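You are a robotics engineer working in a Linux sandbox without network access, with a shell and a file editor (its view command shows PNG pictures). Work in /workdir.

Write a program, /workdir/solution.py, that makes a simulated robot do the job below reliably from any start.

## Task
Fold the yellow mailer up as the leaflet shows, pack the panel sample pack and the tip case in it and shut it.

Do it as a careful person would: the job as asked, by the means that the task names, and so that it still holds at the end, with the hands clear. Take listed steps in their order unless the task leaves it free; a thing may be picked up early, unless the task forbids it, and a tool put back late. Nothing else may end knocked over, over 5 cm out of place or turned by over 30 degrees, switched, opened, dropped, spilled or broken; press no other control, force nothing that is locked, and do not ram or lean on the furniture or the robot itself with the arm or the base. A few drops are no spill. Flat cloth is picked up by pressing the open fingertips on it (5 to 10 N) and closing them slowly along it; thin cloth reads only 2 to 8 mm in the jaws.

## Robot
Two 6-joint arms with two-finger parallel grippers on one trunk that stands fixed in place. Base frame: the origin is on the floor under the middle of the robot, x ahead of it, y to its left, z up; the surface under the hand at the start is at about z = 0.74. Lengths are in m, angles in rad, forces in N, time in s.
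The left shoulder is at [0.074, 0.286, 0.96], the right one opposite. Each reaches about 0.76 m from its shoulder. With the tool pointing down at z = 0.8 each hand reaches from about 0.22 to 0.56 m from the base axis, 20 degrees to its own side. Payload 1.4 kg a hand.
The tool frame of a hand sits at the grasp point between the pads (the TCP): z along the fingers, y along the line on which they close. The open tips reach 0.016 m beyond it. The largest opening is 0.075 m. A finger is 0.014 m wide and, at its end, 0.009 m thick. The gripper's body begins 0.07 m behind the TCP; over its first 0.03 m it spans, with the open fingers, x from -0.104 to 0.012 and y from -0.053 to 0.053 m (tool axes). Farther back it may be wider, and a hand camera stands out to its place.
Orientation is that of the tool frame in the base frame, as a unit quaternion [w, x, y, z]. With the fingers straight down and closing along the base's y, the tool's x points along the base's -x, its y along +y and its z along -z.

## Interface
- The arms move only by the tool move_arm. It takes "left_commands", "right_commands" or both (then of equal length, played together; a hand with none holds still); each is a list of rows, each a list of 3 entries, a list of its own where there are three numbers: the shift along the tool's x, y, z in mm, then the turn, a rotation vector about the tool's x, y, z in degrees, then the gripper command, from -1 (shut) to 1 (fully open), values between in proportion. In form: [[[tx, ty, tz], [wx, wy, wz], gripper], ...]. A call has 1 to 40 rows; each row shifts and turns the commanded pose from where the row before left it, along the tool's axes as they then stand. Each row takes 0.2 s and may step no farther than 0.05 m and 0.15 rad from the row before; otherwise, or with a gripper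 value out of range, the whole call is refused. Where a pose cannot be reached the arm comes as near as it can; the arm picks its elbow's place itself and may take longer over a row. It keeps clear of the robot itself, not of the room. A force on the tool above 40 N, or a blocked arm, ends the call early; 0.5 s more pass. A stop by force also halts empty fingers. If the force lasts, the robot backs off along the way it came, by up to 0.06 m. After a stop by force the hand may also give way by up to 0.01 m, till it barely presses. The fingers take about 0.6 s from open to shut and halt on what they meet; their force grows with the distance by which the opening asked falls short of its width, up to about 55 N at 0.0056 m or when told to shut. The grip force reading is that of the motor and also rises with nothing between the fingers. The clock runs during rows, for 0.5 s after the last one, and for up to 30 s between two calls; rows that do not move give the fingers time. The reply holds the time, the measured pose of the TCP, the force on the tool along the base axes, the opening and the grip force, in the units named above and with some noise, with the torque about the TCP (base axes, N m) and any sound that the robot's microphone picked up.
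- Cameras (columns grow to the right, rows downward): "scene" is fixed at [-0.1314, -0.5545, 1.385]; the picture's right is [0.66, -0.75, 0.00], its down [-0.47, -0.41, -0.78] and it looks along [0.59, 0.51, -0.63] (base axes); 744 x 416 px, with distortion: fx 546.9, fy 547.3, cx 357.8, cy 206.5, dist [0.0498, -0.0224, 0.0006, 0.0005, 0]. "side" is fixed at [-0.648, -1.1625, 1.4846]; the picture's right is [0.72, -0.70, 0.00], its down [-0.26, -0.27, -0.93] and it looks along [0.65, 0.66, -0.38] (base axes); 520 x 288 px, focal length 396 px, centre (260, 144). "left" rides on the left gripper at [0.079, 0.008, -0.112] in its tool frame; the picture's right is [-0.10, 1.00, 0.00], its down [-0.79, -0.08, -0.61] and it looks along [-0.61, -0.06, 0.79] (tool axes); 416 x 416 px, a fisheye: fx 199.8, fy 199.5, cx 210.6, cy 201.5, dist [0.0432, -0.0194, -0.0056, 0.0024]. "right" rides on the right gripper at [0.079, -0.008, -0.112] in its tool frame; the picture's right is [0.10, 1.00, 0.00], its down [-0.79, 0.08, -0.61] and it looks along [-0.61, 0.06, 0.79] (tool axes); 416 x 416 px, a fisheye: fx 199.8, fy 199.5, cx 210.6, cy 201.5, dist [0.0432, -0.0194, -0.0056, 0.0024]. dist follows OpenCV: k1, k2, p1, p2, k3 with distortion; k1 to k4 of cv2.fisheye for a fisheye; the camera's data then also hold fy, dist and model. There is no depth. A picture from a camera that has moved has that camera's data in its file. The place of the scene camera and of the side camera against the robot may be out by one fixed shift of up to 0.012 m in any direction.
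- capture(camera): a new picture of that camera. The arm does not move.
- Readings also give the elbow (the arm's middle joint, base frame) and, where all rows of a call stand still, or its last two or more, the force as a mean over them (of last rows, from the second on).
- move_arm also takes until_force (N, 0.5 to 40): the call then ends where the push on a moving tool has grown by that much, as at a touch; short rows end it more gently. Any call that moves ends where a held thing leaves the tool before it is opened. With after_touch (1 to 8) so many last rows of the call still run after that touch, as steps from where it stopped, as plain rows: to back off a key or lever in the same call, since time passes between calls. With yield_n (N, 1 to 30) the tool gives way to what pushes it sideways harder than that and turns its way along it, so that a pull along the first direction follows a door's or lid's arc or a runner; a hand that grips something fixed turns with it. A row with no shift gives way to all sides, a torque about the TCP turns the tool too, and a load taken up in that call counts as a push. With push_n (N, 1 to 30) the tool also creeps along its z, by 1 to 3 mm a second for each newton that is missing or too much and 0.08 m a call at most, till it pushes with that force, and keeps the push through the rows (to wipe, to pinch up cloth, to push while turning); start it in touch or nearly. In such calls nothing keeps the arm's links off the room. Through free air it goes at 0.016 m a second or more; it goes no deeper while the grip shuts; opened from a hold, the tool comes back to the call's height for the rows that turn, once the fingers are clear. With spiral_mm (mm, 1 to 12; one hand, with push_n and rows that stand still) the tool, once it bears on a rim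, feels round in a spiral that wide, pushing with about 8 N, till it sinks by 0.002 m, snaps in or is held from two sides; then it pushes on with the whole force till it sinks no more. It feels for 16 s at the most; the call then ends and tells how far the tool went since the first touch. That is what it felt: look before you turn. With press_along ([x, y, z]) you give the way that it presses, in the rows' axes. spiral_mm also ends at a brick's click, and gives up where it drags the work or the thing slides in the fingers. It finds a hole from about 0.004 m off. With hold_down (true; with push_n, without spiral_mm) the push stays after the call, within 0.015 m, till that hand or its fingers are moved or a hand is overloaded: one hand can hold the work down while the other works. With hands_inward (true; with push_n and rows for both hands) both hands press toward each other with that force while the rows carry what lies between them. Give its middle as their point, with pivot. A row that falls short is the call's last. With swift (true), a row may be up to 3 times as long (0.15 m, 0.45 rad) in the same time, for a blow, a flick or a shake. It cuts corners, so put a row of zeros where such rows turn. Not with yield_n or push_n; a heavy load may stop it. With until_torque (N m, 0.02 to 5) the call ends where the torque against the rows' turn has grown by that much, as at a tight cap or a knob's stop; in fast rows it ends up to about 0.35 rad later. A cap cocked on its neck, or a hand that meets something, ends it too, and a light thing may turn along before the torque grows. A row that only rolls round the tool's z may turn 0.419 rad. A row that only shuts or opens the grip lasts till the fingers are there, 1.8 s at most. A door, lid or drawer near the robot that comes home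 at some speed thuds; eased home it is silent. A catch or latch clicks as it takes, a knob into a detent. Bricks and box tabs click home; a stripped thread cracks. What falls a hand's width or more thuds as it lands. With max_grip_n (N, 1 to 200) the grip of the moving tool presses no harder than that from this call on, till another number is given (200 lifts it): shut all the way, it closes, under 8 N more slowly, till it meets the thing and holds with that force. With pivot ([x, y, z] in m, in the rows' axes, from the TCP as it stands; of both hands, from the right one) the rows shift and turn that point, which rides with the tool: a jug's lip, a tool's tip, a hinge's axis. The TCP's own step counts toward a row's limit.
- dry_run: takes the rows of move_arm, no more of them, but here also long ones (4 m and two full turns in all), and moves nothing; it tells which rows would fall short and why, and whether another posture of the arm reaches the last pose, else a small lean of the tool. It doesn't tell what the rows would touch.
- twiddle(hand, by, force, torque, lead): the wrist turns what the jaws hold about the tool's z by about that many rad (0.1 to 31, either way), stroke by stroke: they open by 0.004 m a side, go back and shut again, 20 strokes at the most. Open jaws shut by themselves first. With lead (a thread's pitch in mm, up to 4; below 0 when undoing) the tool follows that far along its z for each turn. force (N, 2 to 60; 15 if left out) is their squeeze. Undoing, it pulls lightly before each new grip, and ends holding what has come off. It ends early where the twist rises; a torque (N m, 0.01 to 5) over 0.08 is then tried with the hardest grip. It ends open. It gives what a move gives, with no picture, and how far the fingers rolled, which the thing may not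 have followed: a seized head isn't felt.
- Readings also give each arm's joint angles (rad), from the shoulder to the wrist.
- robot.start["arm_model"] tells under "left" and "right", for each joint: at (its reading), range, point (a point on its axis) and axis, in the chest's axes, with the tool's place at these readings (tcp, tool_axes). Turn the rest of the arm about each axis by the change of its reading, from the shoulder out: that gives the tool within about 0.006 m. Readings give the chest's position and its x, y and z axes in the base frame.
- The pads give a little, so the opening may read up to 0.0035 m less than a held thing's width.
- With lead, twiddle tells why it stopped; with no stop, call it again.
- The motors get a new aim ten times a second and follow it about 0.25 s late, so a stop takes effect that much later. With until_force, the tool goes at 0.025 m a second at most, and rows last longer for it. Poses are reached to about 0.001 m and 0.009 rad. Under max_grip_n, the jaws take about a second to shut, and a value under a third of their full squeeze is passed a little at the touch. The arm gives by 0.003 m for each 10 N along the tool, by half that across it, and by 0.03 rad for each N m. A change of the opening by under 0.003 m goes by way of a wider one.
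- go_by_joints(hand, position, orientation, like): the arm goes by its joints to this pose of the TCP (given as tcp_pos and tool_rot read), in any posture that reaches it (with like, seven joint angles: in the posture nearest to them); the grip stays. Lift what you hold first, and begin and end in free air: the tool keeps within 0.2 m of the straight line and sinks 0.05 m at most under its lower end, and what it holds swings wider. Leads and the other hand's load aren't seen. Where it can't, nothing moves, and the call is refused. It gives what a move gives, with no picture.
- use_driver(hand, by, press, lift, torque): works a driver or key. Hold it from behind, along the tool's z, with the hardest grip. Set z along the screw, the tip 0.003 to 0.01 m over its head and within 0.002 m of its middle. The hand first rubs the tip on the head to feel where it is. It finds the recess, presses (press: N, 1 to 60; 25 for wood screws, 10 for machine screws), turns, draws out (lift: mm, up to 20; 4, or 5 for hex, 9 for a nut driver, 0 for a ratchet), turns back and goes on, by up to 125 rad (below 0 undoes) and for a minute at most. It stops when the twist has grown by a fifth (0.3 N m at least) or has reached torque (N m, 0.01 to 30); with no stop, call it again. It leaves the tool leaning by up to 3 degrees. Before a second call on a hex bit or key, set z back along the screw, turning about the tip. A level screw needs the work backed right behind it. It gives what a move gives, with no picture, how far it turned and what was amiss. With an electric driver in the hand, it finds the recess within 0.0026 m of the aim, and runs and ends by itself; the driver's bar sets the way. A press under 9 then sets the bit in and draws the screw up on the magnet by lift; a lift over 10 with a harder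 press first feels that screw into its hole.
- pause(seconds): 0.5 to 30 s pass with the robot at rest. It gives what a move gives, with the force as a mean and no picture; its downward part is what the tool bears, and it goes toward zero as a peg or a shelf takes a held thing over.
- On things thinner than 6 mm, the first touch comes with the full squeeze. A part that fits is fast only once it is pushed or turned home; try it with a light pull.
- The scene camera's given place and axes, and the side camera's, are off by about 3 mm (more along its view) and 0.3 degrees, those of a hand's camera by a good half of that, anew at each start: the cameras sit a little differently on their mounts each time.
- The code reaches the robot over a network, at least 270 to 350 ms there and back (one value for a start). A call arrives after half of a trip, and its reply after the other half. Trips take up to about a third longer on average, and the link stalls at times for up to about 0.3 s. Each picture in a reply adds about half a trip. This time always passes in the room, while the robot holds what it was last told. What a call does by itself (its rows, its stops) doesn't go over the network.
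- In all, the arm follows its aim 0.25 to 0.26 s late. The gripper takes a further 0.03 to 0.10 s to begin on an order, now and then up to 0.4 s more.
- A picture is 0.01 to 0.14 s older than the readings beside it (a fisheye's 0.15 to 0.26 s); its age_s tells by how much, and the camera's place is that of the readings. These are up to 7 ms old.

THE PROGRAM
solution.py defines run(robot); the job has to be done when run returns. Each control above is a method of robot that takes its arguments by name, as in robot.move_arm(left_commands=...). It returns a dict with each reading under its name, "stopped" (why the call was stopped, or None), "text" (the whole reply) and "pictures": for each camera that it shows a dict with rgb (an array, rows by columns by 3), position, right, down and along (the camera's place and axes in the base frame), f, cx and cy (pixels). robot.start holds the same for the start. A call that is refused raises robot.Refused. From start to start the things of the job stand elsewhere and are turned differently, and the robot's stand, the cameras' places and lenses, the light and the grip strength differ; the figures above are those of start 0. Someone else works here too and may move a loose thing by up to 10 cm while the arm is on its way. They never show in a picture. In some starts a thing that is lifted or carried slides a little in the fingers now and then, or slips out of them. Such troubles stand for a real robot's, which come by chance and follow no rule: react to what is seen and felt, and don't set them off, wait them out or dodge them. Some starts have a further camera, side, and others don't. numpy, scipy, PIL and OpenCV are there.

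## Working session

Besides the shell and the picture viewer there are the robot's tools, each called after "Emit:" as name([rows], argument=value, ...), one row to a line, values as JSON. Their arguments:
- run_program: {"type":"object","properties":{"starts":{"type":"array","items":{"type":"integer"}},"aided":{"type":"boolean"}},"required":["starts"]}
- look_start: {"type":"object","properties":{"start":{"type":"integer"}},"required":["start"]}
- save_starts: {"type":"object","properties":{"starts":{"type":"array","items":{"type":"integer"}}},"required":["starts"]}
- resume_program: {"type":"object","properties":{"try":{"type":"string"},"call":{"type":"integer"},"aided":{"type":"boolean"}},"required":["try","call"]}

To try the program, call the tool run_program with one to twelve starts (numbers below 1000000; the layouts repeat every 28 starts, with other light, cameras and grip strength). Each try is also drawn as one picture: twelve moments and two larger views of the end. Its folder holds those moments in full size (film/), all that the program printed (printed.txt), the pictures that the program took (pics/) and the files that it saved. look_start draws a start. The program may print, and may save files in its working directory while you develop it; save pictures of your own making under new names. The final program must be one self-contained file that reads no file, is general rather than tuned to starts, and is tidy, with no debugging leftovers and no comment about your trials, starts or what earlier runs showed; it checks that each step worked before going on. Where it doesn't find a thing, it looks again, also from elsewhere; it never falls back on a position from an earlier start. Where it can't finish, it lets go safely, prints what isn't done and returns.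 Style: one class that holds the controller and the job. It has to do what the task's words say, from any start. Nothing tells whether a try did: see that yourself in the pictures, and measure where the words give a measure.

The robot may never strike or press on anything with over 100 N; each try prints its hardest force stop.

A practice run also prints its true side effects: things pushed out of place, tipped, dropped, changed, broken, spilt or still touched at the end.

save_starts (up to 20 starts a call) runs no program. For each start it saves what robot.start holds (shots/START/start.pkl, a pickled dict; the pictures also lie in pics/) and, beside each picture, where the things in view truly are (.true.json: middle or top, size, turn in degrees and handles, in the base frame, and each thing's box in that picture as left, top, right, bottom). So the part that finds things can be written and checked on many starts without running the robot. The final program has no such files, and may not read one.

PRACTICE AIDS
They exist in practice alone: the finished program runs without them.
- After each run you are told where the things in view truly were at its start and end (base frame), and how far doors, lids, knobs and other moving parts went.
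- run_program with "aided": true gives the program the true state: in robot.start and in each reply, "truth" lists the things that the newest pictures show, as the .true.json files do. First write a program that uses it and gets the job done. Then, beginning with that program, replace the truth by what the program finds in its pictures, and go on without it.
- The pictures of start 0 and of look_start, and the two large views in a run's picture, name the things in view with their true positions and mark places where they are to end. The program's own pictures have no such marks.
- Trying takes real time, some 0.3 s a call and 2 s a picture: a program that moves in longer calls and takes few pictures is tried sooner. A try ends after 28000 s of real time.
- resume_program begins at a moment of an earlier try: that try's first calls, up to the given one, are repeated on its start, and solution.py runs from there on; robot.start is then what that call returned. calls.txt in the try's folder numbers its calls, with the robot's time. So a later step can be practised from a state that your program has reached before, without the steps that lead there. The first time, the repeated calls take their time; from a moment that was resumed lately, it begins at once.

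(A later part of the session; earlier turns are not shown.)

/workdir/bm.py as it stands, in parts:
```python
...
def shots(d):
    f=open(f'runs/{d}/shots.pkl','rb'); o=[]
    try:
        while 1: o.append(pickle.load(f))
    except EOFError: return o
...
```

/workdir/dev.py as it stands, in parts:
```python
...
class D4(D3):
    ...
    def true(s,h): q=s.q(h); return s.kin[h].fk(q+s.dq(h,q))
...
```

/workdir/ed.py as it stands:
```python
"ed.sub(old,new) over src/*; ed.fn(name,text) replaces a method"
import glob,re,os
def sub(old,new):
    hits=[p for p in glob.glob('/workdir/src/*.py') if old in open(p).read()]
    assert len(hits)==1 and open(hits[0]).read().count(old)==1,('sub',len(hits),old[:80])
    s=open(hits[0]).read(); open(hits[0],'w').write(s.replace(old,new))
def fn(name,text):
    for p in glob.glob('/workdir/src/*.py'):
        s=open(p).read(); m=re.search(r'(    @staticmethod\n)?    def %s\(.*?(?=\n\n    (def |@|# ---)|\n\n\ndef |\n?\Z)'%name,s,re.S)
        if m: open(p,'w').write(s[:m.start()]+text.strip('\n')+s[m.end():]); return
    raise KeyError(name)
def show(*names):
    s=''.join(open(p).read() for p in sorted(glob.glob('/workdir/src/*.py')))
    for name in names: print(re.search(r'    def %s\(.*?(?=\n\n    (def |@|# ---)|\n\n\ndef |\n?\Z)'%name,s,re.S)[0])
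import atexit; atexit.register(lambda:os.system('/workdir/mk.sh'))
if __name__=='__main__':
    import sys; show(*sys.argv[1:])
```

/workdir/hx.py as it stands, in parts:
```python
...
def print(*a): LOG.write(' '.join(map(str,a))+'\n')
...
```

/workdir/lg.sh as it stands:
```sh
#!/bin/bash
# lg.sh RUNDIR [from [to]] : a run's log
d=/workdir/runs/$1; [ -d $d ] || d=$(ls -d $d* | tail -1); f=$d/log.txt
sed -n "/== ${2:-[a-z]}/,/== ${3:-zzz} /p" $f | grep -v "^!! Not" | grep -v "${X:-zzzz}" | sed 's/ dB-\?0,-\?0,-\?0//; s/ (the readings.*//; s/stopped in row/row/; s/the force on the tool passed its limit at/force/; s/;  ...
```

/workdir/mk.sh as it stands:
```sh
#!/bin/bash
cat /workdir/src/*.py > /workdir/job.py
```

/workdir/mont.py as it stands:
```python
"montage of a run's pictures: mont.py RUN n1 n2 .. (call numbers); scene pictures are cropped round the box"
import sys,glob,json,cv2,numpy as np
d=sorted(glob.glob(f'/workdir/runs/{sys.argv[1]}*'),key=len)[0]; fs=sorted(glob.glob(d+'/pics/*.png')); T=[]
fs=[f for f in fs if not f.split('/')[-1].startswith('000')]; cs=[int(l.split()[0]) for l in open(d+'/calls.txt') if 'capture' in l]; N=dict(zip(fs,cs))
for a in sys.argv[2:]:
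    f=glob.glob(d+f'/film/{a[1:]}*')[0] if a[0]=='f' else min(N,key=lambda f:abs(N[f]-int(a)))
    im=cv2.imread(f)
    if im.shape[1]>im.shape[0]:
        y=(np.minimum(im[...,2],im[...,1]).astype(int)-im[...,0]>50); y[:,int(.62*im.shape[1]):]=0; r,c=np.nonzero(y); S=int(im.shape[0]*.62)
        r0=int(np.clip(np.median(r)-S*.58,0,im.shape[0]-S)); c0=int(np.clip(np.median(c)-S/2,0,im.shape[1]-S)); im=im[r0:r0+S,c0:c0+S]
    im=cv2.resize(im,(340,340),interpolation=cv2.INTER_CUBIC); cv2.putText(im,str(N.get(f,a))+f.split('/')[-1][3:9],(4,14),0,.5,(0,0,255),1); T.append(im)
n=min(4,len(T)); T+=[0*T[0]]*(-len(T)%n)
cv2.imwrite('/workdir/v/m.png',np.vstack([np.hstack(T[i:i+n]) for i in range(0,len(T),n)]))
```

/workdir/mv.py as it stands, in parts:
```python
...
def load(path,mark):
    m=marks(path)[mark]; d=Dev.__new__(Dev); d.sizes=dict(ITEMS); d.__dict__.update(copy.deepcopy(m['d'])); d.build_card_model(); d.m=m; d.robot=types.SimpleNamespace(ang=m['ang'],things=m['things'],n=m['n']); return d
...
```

View /workdir/v/a.png

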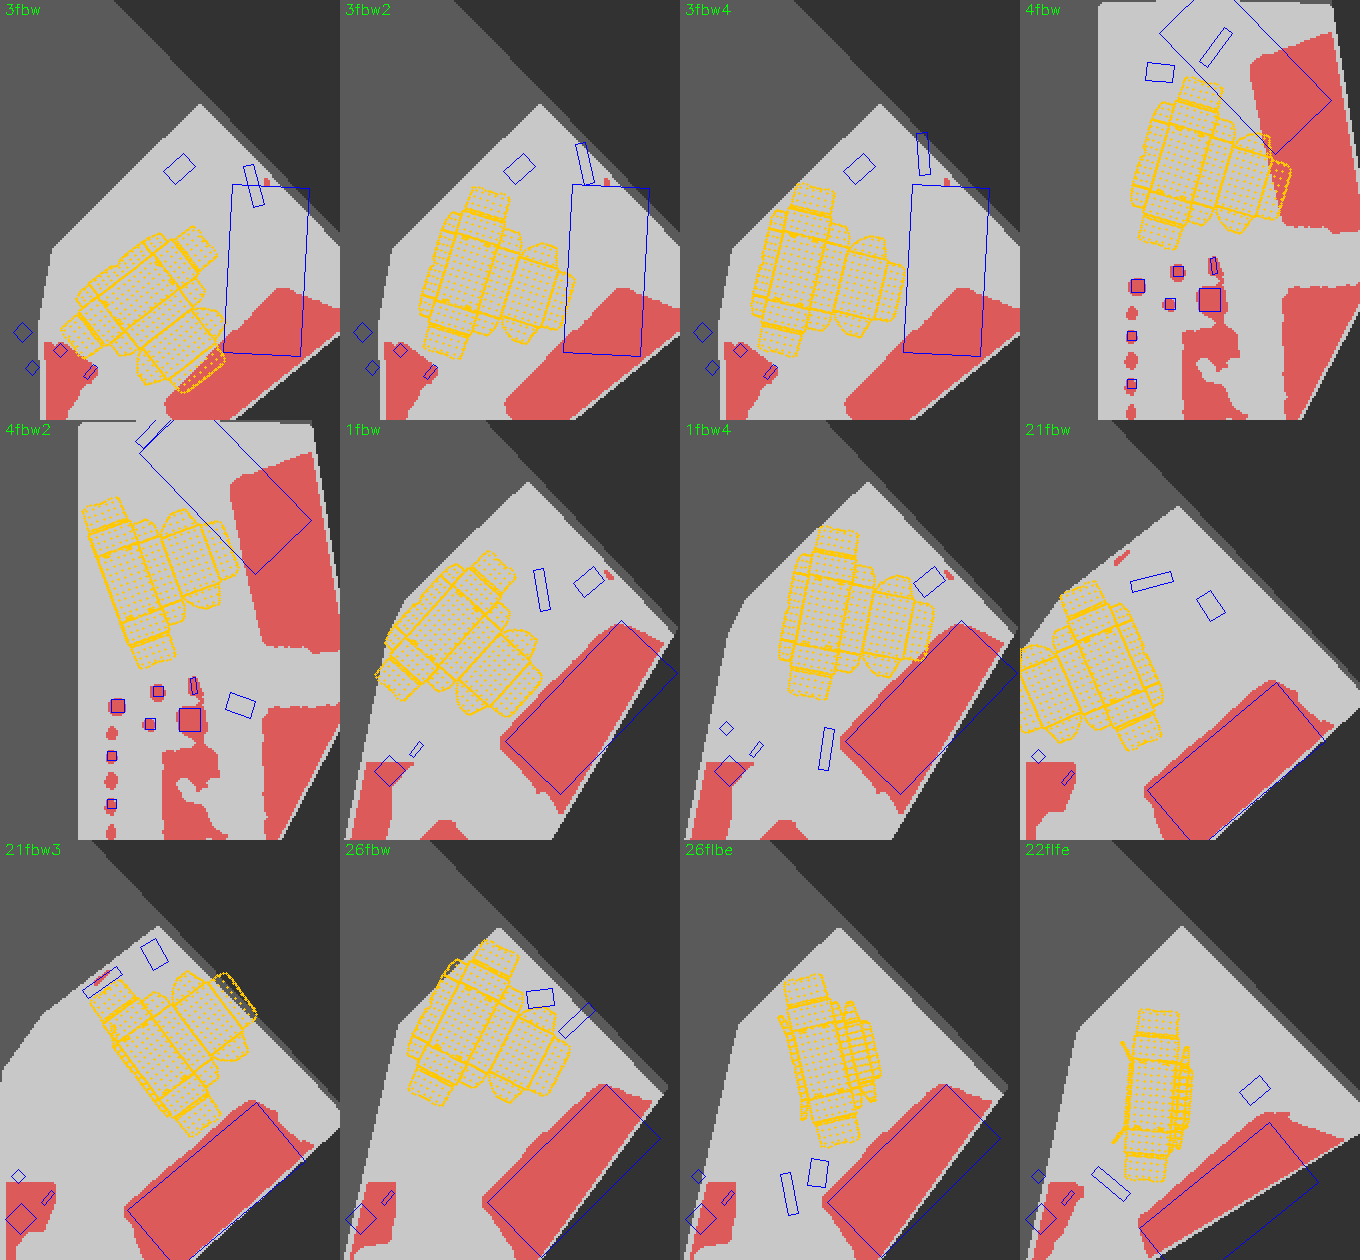

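```bash
cd /workdir; python3 - <<'E'
import cv2,glob,numpy as np
R=[]
for r in (3,4,15):
    fs=sorted(glob.glob(f'runs/090_start{r}/film/*.png')); fs=[f for f in fs if f.split('/')[-1][0].isdigit()]
    R.append(np.hstack([cv2.resize(cv2.imread(f)[:,:],(450,252)) for f in (fs[0],fs[6],fs[-1])]))
print(fs)
cv2.imwrite('v/m.png',np.vstack(R))
E
cat > q.py <<'E'
import sys; from bm import shots
import numpy as np
for r in sys.argv[1:]:
    last=None; o=[]
    for s in shots(r):
        t=s['things'].get('leaflet')
        if not t: continue
        v=np.r_[np.array(t['centre'])*1000,t['yaw'],t['tilt']]
        if last is None or np.abs(v-last).max()>=15: o.append('#%d %s'%(s['n'],','.join('%.0f'%x for x in v))); last=v
    print(r,' | '.join(o[:14]))
E
python3 q.py 090_start15 090_start3 090_start4 090_start9 090_start1 090_start17; python3 -c "
import json;j=json.load(open('/workdir/shots/15/pics/000_left.true.json'));print([t for t in j if 'leaf' in t['name']])"; grep -h leaflet shots/15/pics/*.true.json | head -c 10
```

```text
['runs/090_start15/film/00_0s.png', 'runs/090_start15/film/01_35s.png', 'runs/090_start15/film/02_56s.png', 'runs/090_start15/film/03_84s.png', 'runs/090_start15/film/04_113s.png', 'runs/090_start15/film/05_143s.png', 'runs/090_start15/film/06_189s.png', 'runs/090_start15/film/07_229s.png', 'runs/090_start15/film/08_289s.png', 'runs/090_start15/film/09_359s.png', 'runs/090_start15/film/10_421s.png', 'runs/090_start15/film/11_502s.png']
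090_start15 #3 449,-468,873,-133,0 | #32 486,-478,873,-135,0 | #100 542,-513,877,-131,3 | #143 564,-509,877,-135,3
090_start3 #137 675,-275,873,-90,0
090_start4 #144 763,-540,873,-90,0 | #223 563,233,874,-43,0
090_start9 #111 643,-328,873,-138,0 | #480 194,-816,873,-135,0 | #507 704,-259,873,-145,0
090_start1 #10 626,-316,873,-134,0
090_start17 #396 671,-462,873,-130,0
{"time_s":Traceback (most recent call last):
  File "<string>", line 2, in <module>
    import json;j=json.load(open('/workdir/shots/15/pics/000_left.true.json'));print([t for t in j if 'leaf' in t['name']])
                                                                                                                ~^^^^^^^^
TypeError: string indices must be integers, not 'str'
```

View /workdir/v/m.png

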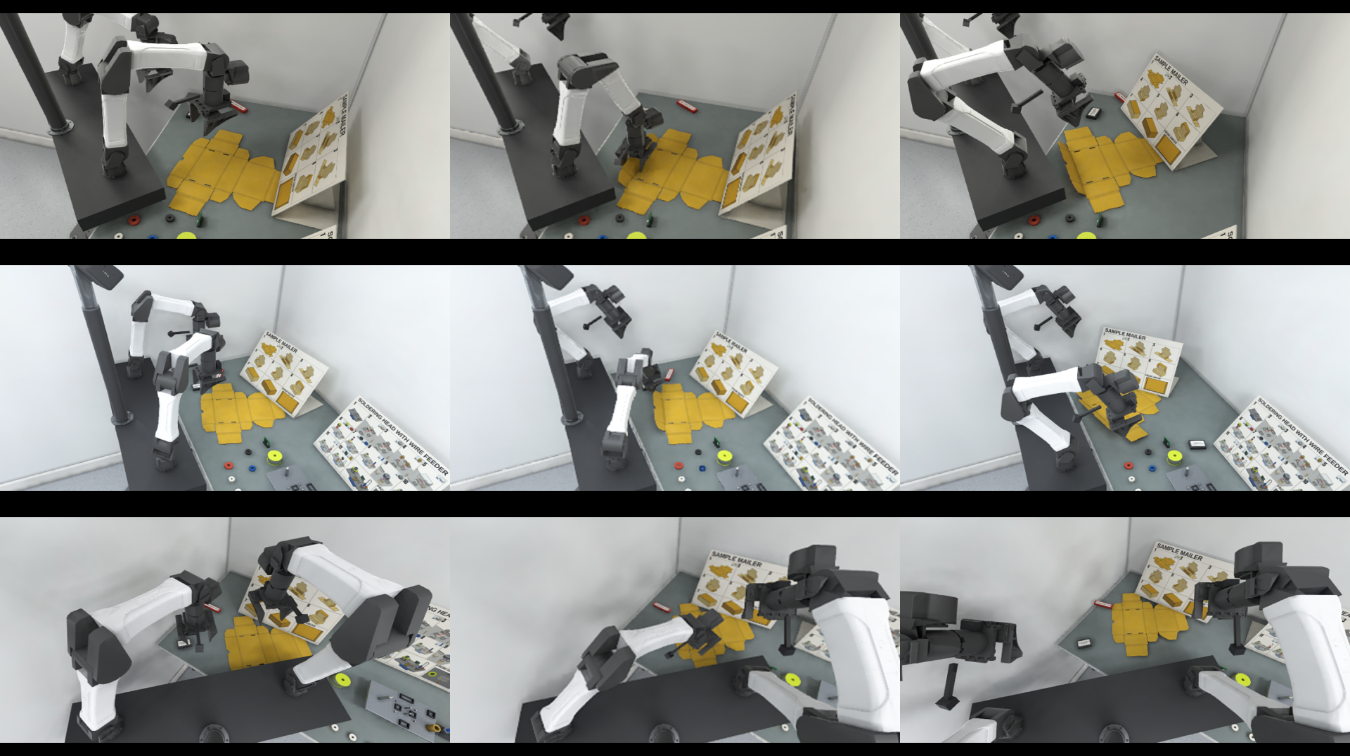

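```bash
cd /workdir; ./lg.sh 090_start24 sl | head -40; echo; ./lg.sh 090_start22 ffw | grep -v "see#" | head -40
```

```text
== sl call 595 t 1264 w 1772
room shut 13 [ 413. -116.  742.  -81.] #595 
   see#599 watch wrong0.01  w+98/84 tuck64/73 
   see#601 watch  w+97/84 w-84/56 
astride w45.6 g0 #604 -1,44,161 ln25,1 F1,2,2 tuck=103
e48 w32.4 g3 #606 -3,2,128 ln27,-23 F1,5,4 lid=24 tuck=130
  STOP#607 row 3 (right hand): the held thing left the tool
e36 w32.2 g6 #612 -4,-4,124 ln33,-40 F1,2,10 dB-0,-2,0 tilt2 lid=27 t-=96 i-=83 tuck=141 w-=46
e25 w32.2 g6 #617 -5,-10,119 ln39,-52 F2,3,9 dB-0,-3,0 tilt2 lid=34 tuck=146 w-=26
  STOP#618 row 2 (right hand): the held thing left the tool
e16 w37.0 g4 #620 -6,-15,89 ln28,-20 F-1,2,4 dB-1,-6,0 w+=88 lid=53 w-=2
pressed w61.7 g0 #625 -5,-37,59 ln27,-4 F1,-1,16 dB0,-7,0 lid=89 tuck=90 w-=-17
   see#627 watch wrong0.01  t-87/95 i-92/84 w-84/-6 
   see#629 act  t-87/95 
 end #629 lid=52 tuck=87 w-=-6
== sl2 call 629 t 1325 w 1850
room shut 16 [ 404. -116.  742.  -81.] #629 
   see#631 watch  t-87/95 
astride w32.2 g0 #633 1,-29,103 ln29,-31 F-1,2,0 dB0,6,1 lid=56 tuck=100
e48 w32.2 g0 #634 1,-29,103 ln29,-31 F-1,2,0 dB0,6,1 
e36 w31.5 g0 #637 0,-22,102 ln29,-31 F2,-4,0 dB0,10,2 tuck=103
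e25 w31.6 g0 #639 -1,-27,88 ln32,-41 F-1,2,1 dB0,10,2 lid=65 tuck=106 w-=-9
e16 w32.7 g1 #641 -2,-26,83 ln26,-18 F-1,-2,1 dB0,10,2 lid=70 tuck=100 w-=-13
pressed w61.8 g0 #646 -1,-41,58 ln26,-4 F1,-2,14 dB0,10,2 lid=90 tuck=89 w-=-48
   see#648 watch  t-87/95 i-92/84 
   see#650 act  t-87/95 tuck93/101 
 end #650 lid=66 tuck=101 w-=-11
== sl3 call 650 t 1363 w 1904
room shut 10 [ 414. -115.  742.  -79.] #650 
   see#652 watch  t-87/95 
astride w29.9 g1 #655 0,-33,81 ln34,-46 F-1,-3,4 dB-0,5,0 lid=69 tuck=111
e48 w29.9 g1 #656 0,-33,81 ln34,-46 F-1,-3,4 dB-0,5,0 
e36 w29.5 g1 #658 -1,-23,103 ln28,-32 F-1,-2,1 dB0,8,1 lid=56 tuck=106 w-=-6
e25 w31.2 g0 #660 -1,-30,87 ln32,-41 F0,-1,4 dB-0,9,1 lid=66 tuck=103 w-=-10
e16 w32.6 g0 #662 -1,-27,84 ln26,-17 F0,-1,1 dB-0,9,1 lid=70 tuck=100 w-=-14
pressed w61.6 g0 #667 -2,-41,57 ln25,-4 F1,-3,14 dB-0,9,1 lid=90 tuck=89 w-=-50
   see#669 watch  t-87/95 i-92/84 
   see#671 act  t-87/95 tuck93/101 
 end #671 lid=67 tuck=101 w-=-12
== sl4 call 671 t 1403 w 1948

== ffw call 176 t 398 w 589
room front 24 [ 338. -152.  741.  -74.] #176 
pinned w0.0 g36 #186 -62,21,2 ln-30,-8 F-11,-4,26 
over w0.0 g38 #192 52,-27,24 ln31,3 F4,0,8 fe-=-30 F=147 fe+=-30
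 end #197 fe-=-13 F=70 fe+=-13
== ffw2 call 197 t 455 w 653
room front 24 [ 338. -153.  741.  -75.] #197 
pinned w0.0 g36 #208 -62,23,3 ln-30,-9 F-8,-3,19 
over w0.0 g38 #214 57,-21,20 ln30,2 F2,-2,9 fe-=-62 F=156 fe+=-62
 end #219 fe-=-35 F=93 fe+=-35
== flbe call 219 t 510 w 733
stage tip case 36 [ 230. -465.] #219 
picked w25.7 g29 #225 292,-176,7 ln-10,4 F1,0,0 
down w25.6 g28 #230 270,-187,8 ln2,10 F-1,0,1 
stage sample pack 39 [ 590. -225.] #233 
picked w43.2 g30 #238 268,-78,6 ln-22,-6 F0,0,0 
down w43.2 g30 #245 135,223,11 ln10,-21 F-2,-9,2 
upright front w2.5 g51 #253 37,-57,24 ln27,-6 F0,0,0 dB3,-0,-1 F=84
placed w2.5 g50 #257 36,-56,24 ln27,-6 F-1,-2,5 
room ears 26 [ 329. -240.  741.  -95.] #257 
back ear- w0.0 g36 #262 -111,25,25 ln-44,-27 F2,5,-3 dB-1,-0,1 tilt3 F=87 B=87 be-=62
back ear- w0.0 g36 #272 -56,33,23 ln-44,-25 F-5,-4,3 F=84 B=80 be-=150
 end #277 be-=88
== flfe call 277 t 644 w 914
  SHORT#280 left  True row 5 (row 5: the arm would meet the robot's body; short by 0.01 m and 0.0 rad)
  SHORT#281 left  True row 1 (row 1: the arm would meet the robot's body; short by 0.022 m and 0.017 rad)
!! the left arm fell short.
== flfe2 call 290 t 670 w 955
room ears 26 [ 329. -239.  741.  -95.] #290 
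upright front w2.4 g51 #296 38,-56,23 ln27,-6 F0,-2,1 
  SHORT#300 left  True row 8 (row 8: the arm would meet the robot's body; short by 0.008 m and 0.0 rad)
  SHORT#301 left  True row 1 (row 1: the arm would meet the robot's body; short by 0.013 m and 0.017 rad)
  SHORT#302 left  True row 1 (row 1: the arm would meet the robot's body; short by 0.022 m and 0.017 rad)
!! the left arm fell short.
== flfe3 call 311 t 716 w 1020
upright front w2.3 g51 #316 39,-57,23 ln27,-7 F0,2,0 
placed w2.3 g51 #320 38,-56,24 ln27,-6 F1,-1,4 
room ears 22 [ 343. -218.  741.  -90.] #320 
  SHORT#323 left  True row 4 (row 4: the arm would meet the robot's body; short by 0.006 m and 0.0 rad)
  SHORT#324 left  True row 1 (row 1: the arm would meet the robot's body; short by 0.016 m and 0.017 rad)
```

```bash
cd /workdir; ./lg.sh 090_start17 ptc psp3 | head -30; echo; ./lg.sh 090_start26 fbw4 flbe2 | grep -v "swing\|see#" | head -30; echo;  ./lg.sh 090_start21 fbw fbw4 | grep -v "swing1\|see#" | head -50
```

```text
== ptc call 355 t 788 w 1223
nudged w0.0 g40 #368 -57,222,14 ln19,-43 F-3,5,5 dB6,-5,-6 tilt9 lid=4
 end #370 dB2,-23,1 lid=1
== ptc2 call 370 t 822 w 1252
   see#372 watch wrong0.50 [(631, 0.788), (783, 0.499), (762, 0.499)]  [-18.  -1.  -3.]
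!! the mailer does not look as it should.
   see#374 watch wrong0.29 [(477, 0.469), (577, 0.293), (556, 0.293)]  [ 7. -3. -2.]
== ptc3 call 377 t 839 w 1273
wall w8.7 g52 #384 86,-8,35 ln0,-33 F0,-1,1 B=91
placed w8.7 g52 #390 88,-9,36 ln-1,-33 F0,0,1 dB3,-3,-0 i+=90
room pack 22 [ 395. -374.  741. -152.] #390 dB3,-3,-0 
picked w25.0 g31 #399 -270,-135,7 ln12,15 F-9,1,1 t+=89
  SHORT#401 right True row 3 (row 3: the arm can't take that pose from this posture; short by 0.008 m and 0.0 rad)
down w25.0 g31 #408 5,27,14 ln19,-18 F1,-2,1 
packed [ 0. 29.] #413 
== psp call 413 t 909 w 1348
wall w8.7 g52 #419 85,-7,35 ln0,-33 F0,0,4 
placed w8.8 g52 #425 86,-6,35 ln0,-33 F1,-7,8 dB2,-3,-0 i+=92
room pack 14 [ 349. -109.  741.  -51.] #425 dB2,-3,-0 
picked w43.1 g30 #434 -48,210,6 ln-10,3 F3,2,1 t+=87
  SHORT#437 left  True row 35 (row 35: the arm can't take that pose from this posture; short by 0.011 m and 0.017 rad)
   see#439 watch wrong0.93 [(-251, 0.64), (68, 0.062), (169, 0.933)] lid5/38 [102.  96.  31.]
!! the mailer does not look as it should.
down w43.2 g28 #446 -224,284,11 ln-10,-3 F-1,-1,1 dB-84,94,49 lid=23 tuck=5
== psp2 call 451 t 996 w 1447
room pack -24 [ 313. -103.  741.  -34.] #451 tuck=1
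picked w43.3 g31 #458 50,230,9 ln-9,6 F6,1,2 
  STOP#461 row 12 (left hand): force 40 N
!! row 12 (left hand): force 40 N
down w42.8 g30 #468 50,231,12 ln-8,6 F-6,1,-1 

== fbw4 call 212 t 466 w 653
astride w17.7 g2 #218 61,-53,18 ln0,0 F0,-3,2 dB0,10,2 tilt2 B=2 F=69
front w3.0 g24 #222 60,-50,20 ln0,-1 F0,-2,1 dB0,4,-0 tilt3 F=86
placed w3.0 g24 #226 58,-54,20 ln0,-1 F-2,-2,1 dB-2,-0,-0 tilt3 
placed w3.0 g24 #228 58,-55,21 ln1,-1 F-2,-1,3 dB-4,-1,1 tilt3 
room book 5 [ 329. -178.  742.  -50.] #228 dB-4,-1,1 tilt3 
astride w2.5 g52 #237 51,-50,19 ln0,0 F0,4,-1 dB-1,3,1 tilt3 
front w2.7 g24 #241 51,-51,20 ln0,-1 F1,3,0 dB-1,3,1 tilt4 
pinned w0.2 g41 #250 -61,98,4 ln-39,18 F-9,4,18 dB0,-1,-0 tilt4 
  SHORT#251 right True row 28 (row 28: the arm would meet the other arm; short by 0.005 m and 0.0 rad)
  SHORT#252 right True row 1 (row 1: the arm would meet the robot's body; short by 0.0 m and 0.0 rad)
left w2.7 g24 #255 54,66,119 ln0,14 F0,-2,6 dB3,57,2 tilt91 B=91 lid=1
placed w2.7 g23 #270 52,-54,30 ln0,1 F-1,-3,3 dB1,-2,1 tilt9 
placed w2.7 g23 #273 49,-53,30 ln0,0 F-1,0,2 dB-1,1,-1 tilt9 
room front 30 [ 353. -150.  742.  -77.] #273 dB-1,1,-1 tilt9 
 end #278 B=67 F=59
== ffw call 278 t 620 w 903
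room front 30 [ 353. -151.  742.  -77.] #278 
pinned w0.2 g41 #289 -61,23,3 ln-30,-9 F-8,-5,20 
over w0.0 g38 #295 51,-20,25 ln30,2 F4,0,10 fe-=-39 F=149 fe+=-39
 end #300 fe-=-20 F=73 fe+=-20
== flbe call 300 t 678 w 982
stage tip case 39 [ 230. -480.] #300 
picked w24.9 g26 #306 308,-168,7 ln0,0 F0,-1,3 
down w24.9 g26 #311 291,-196,8 ln0,0 F-1,-1,2 
stage sample pack 28 [ 545. -120.] #314 
picked w43.1 g26 #319 272,-83,6 ln0,0 F1,3,0 
  STOP#321 row 29 (right hand): force 40 N
!! row 29 (right hand): force 40 N
  STOP#322 row 2 (right hand): force 40 N

== fbw call 193 t 329 w 451
stage sample pack 17 [380. 120.] #193 
picked w43.1 g28 #198 43,-283,7 ln0,0 F0,-5,2 
down w43.1 g29 #205 247,-273,12 ln0,0 F1,-2,-1 
astride w3.8 g3 #214 48,-54,18 ln0,0 F1,-2,0 dB-4,1,0 tilt2 F=87
front w2.7 g26 #218 48,-54,20 ln0,-1 F0,3,1 dB-4,2,0 tilt3 B=2
placed w2.7 g26 #227 50,-54,19 ln-1,-3 F0,-2,2 dB3,1,-0 tilt2 
stage tip case 44 [ 230. -375.] #227 dB3,1,-0 tilt2 
!! the tip case has moved.
== fbw2 call 237 t 429 w 578
astride w2.6 g35 #244 -51,-53,17 ln0,0 F0,0,2 
front w2.6 g50 #248 -51,-54,18 ln0,-1 F0,4,0 dB0,1,1 tilt2 
placed w2.6 g50 #251 -51,-55,20 ln0,-1 F-1,1,3 dB0,-1,-1 tilt3 
room book 8 [ 332. -182.  741.  -54.] #251 dB0,-1,-1 tilt3 
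astride w2.5 g50 #260 51,-51,18 ln0,0 F1,0,1 dB-1,2,0 tilt2 
front w2.8 g24 #264 51,-49,19 ln0,0 F0,-1,0 dB-1,5,0 tilt2 
pinned w0.1 g34 #273 -61,98,5 ln-39,19 F-13,2,19 dB1,2,0 tilt3 
  SHORT#274 right True row 27 (row 27: the arm would meet the other arm; short by 0.007 m and 0.0 rad)
  SHORT#275 right True row 1 (row 1: the arm would meet the other arm; short by 0.023 m and 0.035 rad)
!! the right arm fell short.
== fbw3 call 289 t 563 w 798
stage sample pack 40 [ 200. -420.] #289 dB-0,11,-0 tilt41 F=39 B=40
picked w43.2 g28 #297 -212,149,9 ln15,-2 F0,-2,0 dB-0,11,-0 tilt41 
down w43.2 g29 #303 111,-310,9 ln9,12 F-3,-1,1 dB-0,-4,-0 
stage tip case 41 [ 275. -480.] #306 dB-0,-4,-0 
  SHORT#307 right True row 23 (row 23: the arm would meet the other arm; short by 0.009 m and 0.0 rad)
  SHORT#308 right True row 1 (row 1: the arm would meet the other arm; short by 0.01 m and 0.017 rad)
picked w25.8 g29 #314 -242,2,9 ln-7,8 F0,0,-1 dB-0,-4,-0 B=38
  SHORT#316 right True row 2 (row 2: the arm would meet the other arm; short by 0.008 m and 0.0 rad)
  SHORT#317 right True row 1 (row 1: the arm would meet the other arm; short by 0.005 m and 0.0 rad)
down w25.7 g29 #321 198,-293,9 ln-10,4 F-1,-1,5 dB-0,-4,-0 
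!! the mailer does not look as it should.
== fbw4 call 332 t 675 w 916
== fbw5 call 386 t 830 w 1146
upright front w0.2 g38 #393 -38,-56,22 ln-27,-6 F-5,0,1 F=27 B=38
!! the left hand missed the upright front.
  SHORT#400 right True row 5 (row 5: joint 4 at its end; short by 0.014 m and 0.0 rad)
== end call 401 t 879 w 1189 rss 244
```

```bash
cd /workdir; ./lg.sh 090_start24 flw sl | head; ./lg.sh 090_start23 ftf sl | grep -v "see#"| head -32; python3 mont.py 090_start24 588 592 594 601 >/dev/null; cp v/m.png v/m1.png;  python3 mont.py 090_start26 319 325 332 f11 >/dev/null; cp v/m.png v/m2.png; python3 mont.py 090_start17 370 372 434 439 >/dev/null; python3 -c "
import cv2,numpy as np
cv2.imwrite('v/m.png',np.vstack([cv2.imread('v/m1.png'),cv2.imread('v/m2.png'),cv2.imread('v/m.png')]))"
```

```text
== flw call 571 t 1212 w 1709
   see#574 watch wrong0.01  t+84/90 tuck64/113 
wall w9.1 g50 #579 86,-16,34 ln0,-40 F-2,3,0 i+=90 w+=84 tuck=121
   see#582 watch  t+84/90 w+98/84 tuck64/121 
placed w9.1 g49 #582 87,-13,33 ln0,-40 F2,-10,13 dB3,1,1 
room last wing 31 [ 405. -107.  742.  -78.] #582 dB3,1,1 
   see#584 watch wrong0.01  t+84/90 w+98/84 tuck64/121 
wing90 w48.4 g0 #587 -80,42,102 ln-65,-2 F-5,-2,0 w-=93
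pinched w3.0 g1 #591 -59,53,99 ln-64,-4 F-8,5,1 dB14,10,-4 w-=97
   see#595 watch wrong0.09 [(286, 0.085), (286, 0.085)] t+84/90 w+98/84 tuck64/121 w-97/56 
== ftf call 540 t 1217 w 1633
placed w8.7 g60 #544 -87,-9,35 ln1,-33 F-1,-1,1 
room tuck 23 [ 361. -205.  743. -106.] #544 
  SHORT#550 left  True row 1 (row 1: the arm can't take that pose from this posture; short by 0.006 m and 0.017 rad)
  SHORT#551 left  True row 1 (row 1: the arm can't take that pose from this posture; short by 0.016 m and 0.052 rad)
!! the left arm fell short.
  SHORT#552 left  True row 2 (row 2: the arm can't take that pose from this posture; short by 0.013 m and 0.0 rad)
  SHORT#553 left  True row 1 (row 1: the arm can't take that pose from this posture; short by 0.019 m and 0.0 rad)
== ftf2 call 556 t 1251 w 1672
wall w8.6 g60 #562 -85,-8,34 ln0,-33 F-2,-3,2 
placed w8.6 g60 #564 -87,-7,34 ln0,-33 F-5,-5,0 dB-3,-0,0 
room tuck 23 [ 355. -217.  743. -106.] #564 dB-3,-0,0 
lid w2.2 g60 #573 -65,64,107 ln-66,6 F-2,-6,0 t-=85
t22 miss3 lead[ -1. -12.  -1.] w0.0 g43 #579 2,71,203 ln15,-11 F0,7,2 dB-0,-3,-1 tuck=11
t42 miss2 lead[  2. -24.  -1.] w0.0 g43 #583 1,53,199 ln15,-13 F0,9,2 dB1,-10,-3 tuck=24
t60 miss2 lead[  3. -26.  -3.] w0.0 g43 #586 1,38,192 ln16,-13 F0,7,3 dB1,-10,-3 tuck=51
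t78 miss2 lead[  2. -15.  -4.] w0.0 g43 #588 1,33,184 ln16,-16 F2,2,3 dB1,-10,-3 tuck=69
t95 miss3 lead[ 1. -7. -5.] w0.0 g43 #590 1,30,172 ln16,-20 F0,3,8 dB0,-9,-2 tuck=89
t112 miss4 lead[  2. -14.  -7.] w0.0 g44 #594 0,33,159 ln16,-27 F1,4,6 dB1,-10,-2 tilt2 tuck=111 lid=1
reached 111 #595 dB1,-10,-2 tilt2 
 end #601 tuck=66
== flw call 601 t 1329 w 1776
wall w8.4 g60 #610 -85,-15,35 ln0,-40 F2,3,2 i-=95
placed w8.4 g60 #613 -86,-15,36 ln0,-40 F-6,-1,1 dB-0,-3,0 
room last wing 21 [ 390. -231.  743.  -76.] #613 dB-0,-3,0 
wall w8.3 g60 #618 85,-14,35 ln0,-40 F0,0,2 dB0,-3,0 w+=90
  SHORT#620 left  True row 3 (row 3: the arm would meet the other arm; short by 0.009 m and 0.0 rad)
  SHORT#621 left  True row 1 (row 1: the arm would meet the other arm; short by 0.024 m and 0.017 rad)
!! the left arm fell short.
  SHORT#622 left  True row 1 (row 1: the arm would meet the other arm; short by 0.014 m and 0.0 rad)
== flw2 call 629 t 1389 w 1841
room last wing 20 [ 389. -233.  743.  -76.] #629 tuck=61 lid=-1 t+=90 i+=89
```

View /workdir/v/m.png

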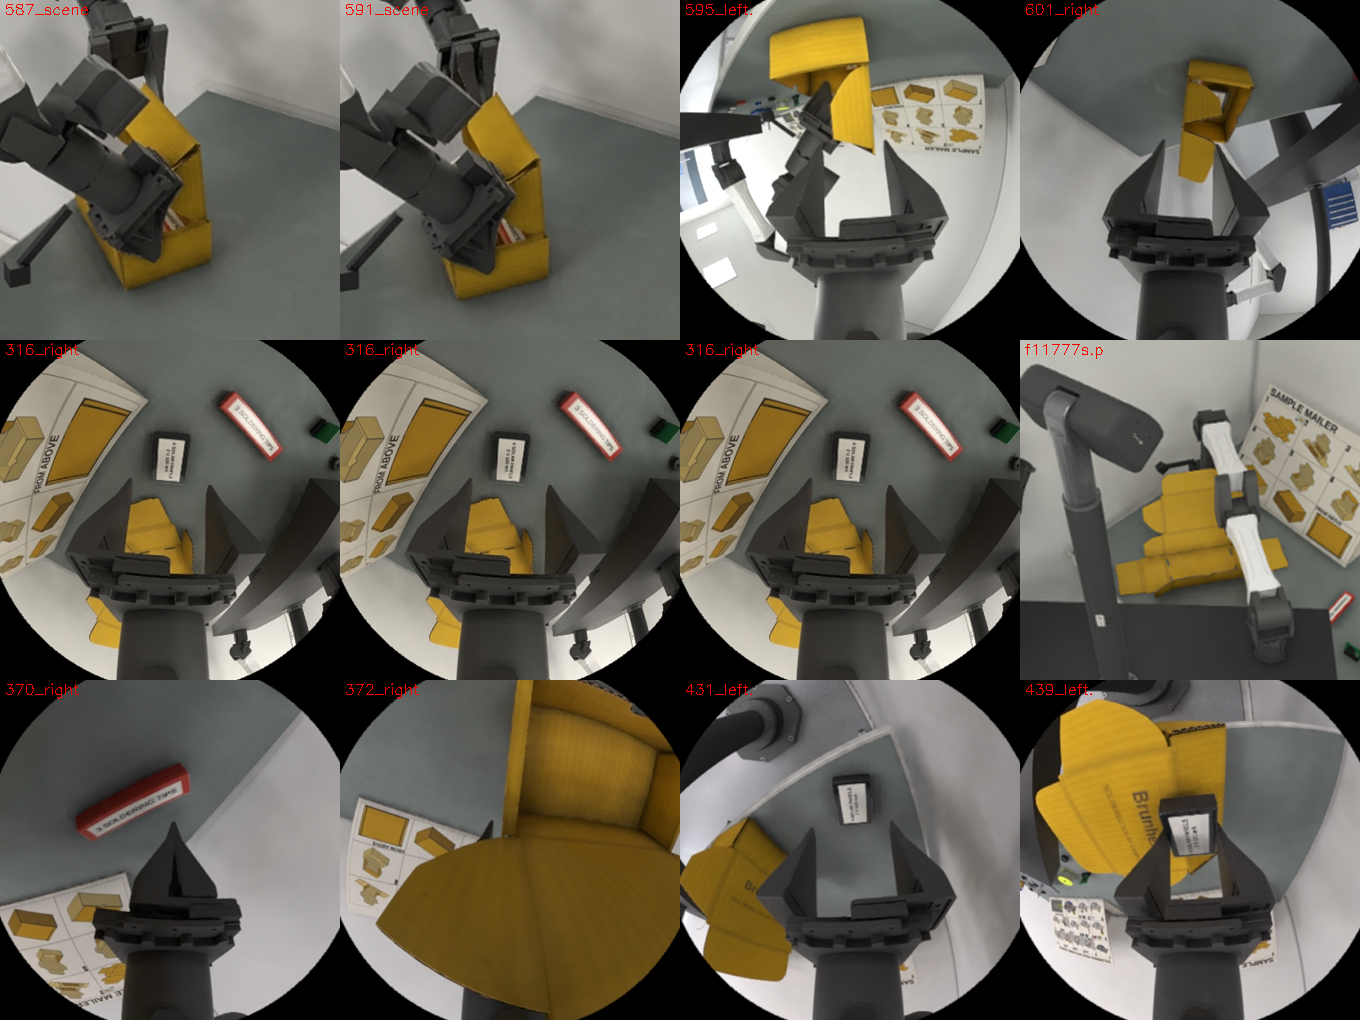

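```bash
cd /workdir; cat t2.py; cat lay.py | head -30; python3 ed.py hand_parts linkage; head -c 700 runs/090_start1/calls.txt | head -5
```

```text
from mock import *
from lay import lay
from mv import draw,tile
for k in map(int,sys.argv[2:]):
    d=lay(k,M); d.robot=Mock(d); d.hist=[]
    print('\nLAYOUT',k); d.go(None,sys.argv[1],tries=6)
    pickle.dump(d.hist,open(f'/tmp/hist{k}.pkl','wb'))
from mv import *
SRC={0:('082','ct'),2:('082','ct'),3:('082','ct'),19:('082','ct'),23:('082','ct'),**{k:('083','ct') for k in (1,5,9,12,13,24)},**{k:('084','end') for k in (4,8,10,11,14,15,16,17,18,20,21,22)}}
SRC.update({k:('085','rfw') for k in (0,1,2,4,9,19,21,23,24)})
SRC.update({k:('089','rfw') for k in (0,1,2,3,4,5,8,9,13,19,21,23)})
try: SRC.update(eval(open('/workdir/src.txt').read()))
except FileNotFoundError: pass
def fix(d,k):
    if SRC[k][0]<'090':
        cells=d.cells(); own=ndimage.binary_dilation(d.panel_at(apply(inverse(d.box()),cells))>=0,iterations=4)
        m=~d.unbitten((d.clutter<0)&~((cells[...,0]<235)&(np.abs(cells[...,1])<460)),own); d.clutter=(ndimage.distance_transform_edt(m)-ndimage.distance_transform_edt(~m))*MAP_STEP
        d.walls=[(n,o+26*(n[1]>.5)) for n,o in d.walls]
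    d.tried=Counter(); d.setbacks=[]; d.last_seen={}; return d
def lay(k,cls=Dev):
    f=open(f'/workdir/runs/{SRC[k][0][:3]}_start{SRC[k][2] if len(SRC[k])>2 else k}/marks.pkl','rb'); m={}
    while SRC[k][1] not in m: m=pickle.load(f)
    m=m[SRC[k][1]]; d=cls.__new__(cls); d.__dict__.update(dict(locked=set(),moves=dict.fromkeys(ITEMS,0),clicks=0,holding={},packed=set(),explored=True,sizes=dict(ITEMS))); d.__dict__.update(m['d'])
    d.clutter=d.clutter.astype(float); d.support=d.support.astype(float); d.build_card_model(); return fix(d,k)
if __name__=='__main__':
    T=[]
    for k in sorted(SRC):
        d=lay(k); im=draw(d)[60:,100:-20]; im=np.ascontiguousarray(im); cv2.putText(im,str(k),(5,20),0,.7,(255,255,255),2); T.append(cv2.resize(im,None,fx=.72,fy=.72,interpolation=cv2.INTER_AREA))
    tile(T,5)
    def hand_parts(side, opening):
        """Corners of the convex parts of a hand, in its tool frame."""
        def slabs(*levels):
            return np.array([(x, y, z) for xs, ys, z in levels for x in xs for y in ys], float)
        parts = []
        for sign in (1, -1):
            near, mid, far = (sign * (opening / 2 + np.array([0, t])) for t in (5, 17, 23))
            parts.append(slabs(((-7, 6), near, TIP), ((-45, 10), mid, -35)))
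            parts.append(slabs(((-45, 10), mid, -35), ((-85, 12), far, -68)))
        parts.append(slabs(((-104, 12), (-53, 53), -70), ((-104, 12), (-53, 53), -100)))
        parts.append(slabs(((-76, -12), (-32, 32), -100), ((-76, -12), (-32, 32), -215)))
        lens = (-8 * side - 14, -8 * side + 14)
        parts.append(slabs(((-20, 96), lens, -105), ((-20, 96), lens, -138)))
        return parts
    def linkage(self, side, poses):
        """For any number of poses: the angles between the arm's links, and the places of its elbow and wrist."""
        arm = self.arms[side]
        foot, shoulder, elbow, knuckle, cross, flange = arm["points"]
        wrist = flange + arm["axes"][5] * ((cross - flange) @ arm["axes"][5])
        upper, fore, last = (np.linalg.norm(v) for v in (elbow - shoulder, knuckle - elbow, wrist - knuckle))
        wrist = poses[..., :3, :3] @ apply(inverse(arm["hand"]), wrist) + poses[..., :3, 3]
        bearing = np.arctan2(wrist[..., 1] - foot[1], wrist[..., 0] - foot[0])
        out = np.stack([np.cos(bearing), np.sin(bearing), 0 * bearing], -1)
        left, pointing = np.cross(UP, out), poses[..., :3, 2]
        pitch = np.arctan2((pointing * out).sum(-1), -pointing[..., 2]) - np.pi / 2
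        shoulder = foot + out * np.linalg.norm((shoulder - foot)[:2]) + UP * (shoulder - foot)[2]
        far = ((wrist - shoulder) * out).sum(-1) - last * np.cos(pitch)
        high = (wrist - shoulder)[..., 2] - last * np.sin(pitch)
        span = np.hypot(far, high)
        bend = np.arccos(np.clip((span ** 2 - upper ** 2 - fore ** 2) / (2 * upper * fore), -1, 1))
        rise = np.arctan2(high, far) + np.arctan2(fore * np.sin(bend), upper + fore * np.cos(bend))
        back = np.cross(left, pointing)
        roll = np.arctan2(-(poses[..., :3, 1] * back).sum(-1), (poses[..., :3, 0] * back).sum(-1))
        angles = [bearing, rise, bend - np.maximum(span - upper - fore, 0) / 60, pitch - rise + bend, np.arcsin((pointing * left).sum(-1)), roll]
        elbow = shoulder + upper * (out * np.cos(rise)[..., None] + UP * np.sin(rise)[..., None])
        return np.stack(angles, -1), elbow, wrist
1 2.4 s move_arm
2 4.9 s move_arm
3 5.3 s capture
4 8.9 s move_arm
5 9.2 s capture
```

```bash
cd /workdir; cat mock.py; cat dg.py
```

```text
"dry run of the whole job with perfect moves: mock.py RUNDIR MARK [start] [until]"
from hx import *
from dg import why
class Mock:
    def __init__(s,d): s.d=d; s.n=0; s.things={}; s.ang={}; s.pose={k:d.forward(k,d.joints(k)) for k in HAND}
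    def move_arm(s,left_commands=None,right_commands=None,**kw):
        d=s.d; side=-1 if left_commands else 1; r=dict(d.reading); r['stopped']=None; r['text']='click'; r={k:v for k,v in r.items() if 'reach' not in k}; s.n+=1; worst=0
        q=d.joints(side); s.pose[side]=d.command[side]
        rows=left_commands or right_commands
        for t,w,g in rows:
            assert np.linalg.norm(t)<=50 and np.radians(np.linalg.norm(w))<=.15,(t,w)
        P=[d.command[side]]
        for t,w,g in rows[:0:-1]: P.append(P[-1]@inverse(frame(turn(np.radians(w)),t)))
        e=d.ease(side,np.array([d.corrected(side,q,d.weight_torques(side,q),d.state) for q in d.postures(side,np.array(P[::2]))])); by=[f.name for f in traceback.extract_stack()[-7:-2] if f.name not in('move','play','act','achieve','take','stay','push')]
        if e.min()<(-6 if 'travel' not in by else -25) and (by,round(e.min()/4))!=getattr(s,'said',0): s.said=by,round(e.min()/4); q=d.postures(side,P[::2][e.argmin()]); print(' [%d %s %s@%s]'%(side,'/'.join(by[-2:]),why(d,side,d.corrected(side,q,d.weight_torques(side,q),d.state)),apply(inverse(d.box())@P[::2][e.argmin()],(0,0,TIP)).round().astype(int).tolist()))
        q,miss=d.posture(side,d.command[side],0)
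        if miss>2: r['text']+='row %d: x short by %.3f m and 0 rad'%(len(rows),miss/1000); print('  short',side,round(miss),traceback.extract_stack()[-4].name,why(d,side,d.command[side]))
        full=np.array(r[HAND[side]+'_joint angles'],float); full[JOINTS]=q; r[HAND[side]+'_joint angles']=full
        st=[f for f in traceback.extract_stack()]; names=[f.name for f in st]
        h=d.holding.get(side,(None,))[0]; w=2.7
        if h=='wall' or 'grip_astride' in names and d.locked: w=9
        if 'lever_front' in names: w=55
        if 'pick' in names: w=ITEMS[s.item][1]
        if h in ITEMS: w=ITEMS[h][1]
        r[HAND[side]+'_gripper_width']=max(d.opening[side],w)/1000; return r
    def pause(s,seconds): return s.d.reading
class M(Dev):
    def look(s,side,t=()): return 0
    def overlook(s,first=1): [s.let_go(k) for k in HAND]; r=[round(s.vantage(k,215,(0,45,-45))[1]) for k in HAND]; max(r)<0 and print('overlook',r)
    def sight_item(s,side,name): return 0
    def pick(s,name,*a): s.robot.item=name; super().pick(name,*a)
    def nudge(s,pose,points,normals,middle,gyration,worth,height=0):
        side=super().nudge(pose,points,normals,middle,gyration,worth,height)
        tip=apply(inverse(pose)@s.true_pose(side),(0,0,TIP)); i=np.linalg.norm((points-46*normals-tip)[:,:2],axis=1).argmin()
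        push,arm=-48*normals[i],points[i]-middle; spin=np.cross(arm,push)[2]/(gyration**2+arm@arm); end=pose@planar(*(points[i]+push),np.degrees(spin))@planar(*-points[i],0)
        print('    nudge',side,'item' if height else 'box',points[i][:2].round(),round(worth(pose[None])[0]),round(worth(end[None])[0]))
        if height: s.items[[k for k,v in s.items.items() if v is pose][0]]=end
        else: s.set_box(end)
        return side
    def note(s,tag='',side=None,*a):
        if not side and (os.environ.get('V') or tag.startswith('room') and float(tag[:tag.index('[')].split()[-1])<4): print('   ',tag)
    hist=[]
    def mark(s,n):
        LOG.write(n+' ' if n[-1].isdigit() or os.environ.get('V') else '.')
        if n in ('rfw','fbw','ffw','flfe','frfe','rlw','ptc','psp','ftf','flw','sl','end'): s.hist.append((s.state.copy(),dict(s.items)))
    def tell(s,*a): pass
    def save(s): pass
    def carry(s,side,way): LOG.write('c%s '%END[side]); super().carry(side,way)
if __name__=='__main__':
    m=pickle.load(open(f'runs/{sys.argv[1]}/marks.pkl','rb'))[sys.argv[2]]; d=M.__new__(M); d.__dict__.update(dict(locked=set(),moves=dict.fromkeys(ITEMS,0),clicks=0,holding={},packed=set(),explored=True,sizes=dict(ITEMS))); d.__dict__.update(m['d']); d.build_card_model(); d.robot=Mock(d)
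    d.go(*sys.argv[3:])
    from mv import draw,tile
    T=[]
    for st,it in d.hist: d.state,d.items=st,it; T.append(draw(d))
    tile(T[:12],4)
"best place of steps: dg.py step[,side] layouts.."
from mv import *
from lay import SRC,lay
def why(d,side,P):
    angles,elbow,wrist=d.linkage(side,P); q=d.postures(side,P); lo,hi=d.arms[side]['range'].T; e=d.ease(side,P)
    lim=2*np.degrees(np.minimum(q-lo,hi-q)-.05); parts=d.hand_parts(side,50); pts=apply(P,np.vstack(parts[1:2]+parts[3:])); x,y,z=pts.T
    c={'j%d'%i:lim[i] for i in range(6)}; c['span']=np.degrees(angles[2]-.3); c['plate']=np.maximum(x-175,z-857).min(); c['mast']=np.linalg.norm(np.linspace(elbow[:2],wrist[:2],7),axis=-1).min()-130
    c['room']=d.room(pts).min()-12; c['wrist']=d.room(wrist)-70; c['elbow']=d.room(elbow)-70; c['table']=3*(z.min()-d.state[BOX][2]-8)
    k=min(c,key=lambda k:abs(c[k]-e)); return '%s%.0f'%(k+':',e)
ANG={'book':{'front':40},'front':{'front':80,'back':68},'ears':{'front':85,'back':68}}
def setang(d,step):
    a=ANG.get(step)
    if a is None:
        a={'front':88,'back':88,**{w+' ear'+e:90 for w in('front','back') for e in '+-'}}
        if step!='roll': a.update({w+e:90 for w in('outer','top','inner') for e in '+-'})
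    for k,v in a.items(): d.state[FOLD+INDEX[k]]=v
if __name__=='__main__':
  T=[]
  for k in map(int,sys.argv[2:]):
    d=lay(k); d.items={}
    for a in sys.argv[1].split(':'):
        step,side=(a.split(',')+['1'])[:2]; side=int(side); step=step.replace('_',' '); setang(d,step)
        pl=lattice(np.arange(210,520,10),np.arange(-440,260,15),d.state[BOX][2],np.arange(-170,0,8)).reshape(-1,4); r=np.concatenate([d.fitness(step,side,p)[0] for p in np.array_split(pl,4)]); b=pl[r.argmax()]; d.state[BOX]=b
        w=[why(d,h,d.box()@P) for h,P in d.step_poses(step,side)]
        print(k,a,'room %.0f n%d'%(r.max(),(r>6).sum()),b[[0,1,3]].round().astype(int),'card%.0f'%(d.room(apply(d.box(),d.step_points(step,side))).min()-6),*['%d%s'%(i,x) for i,x in enumerate(w) if float(x.split(':')[1])<r.max()+8])
        T.append(draw(d))
  tile(T[:8],4)
```

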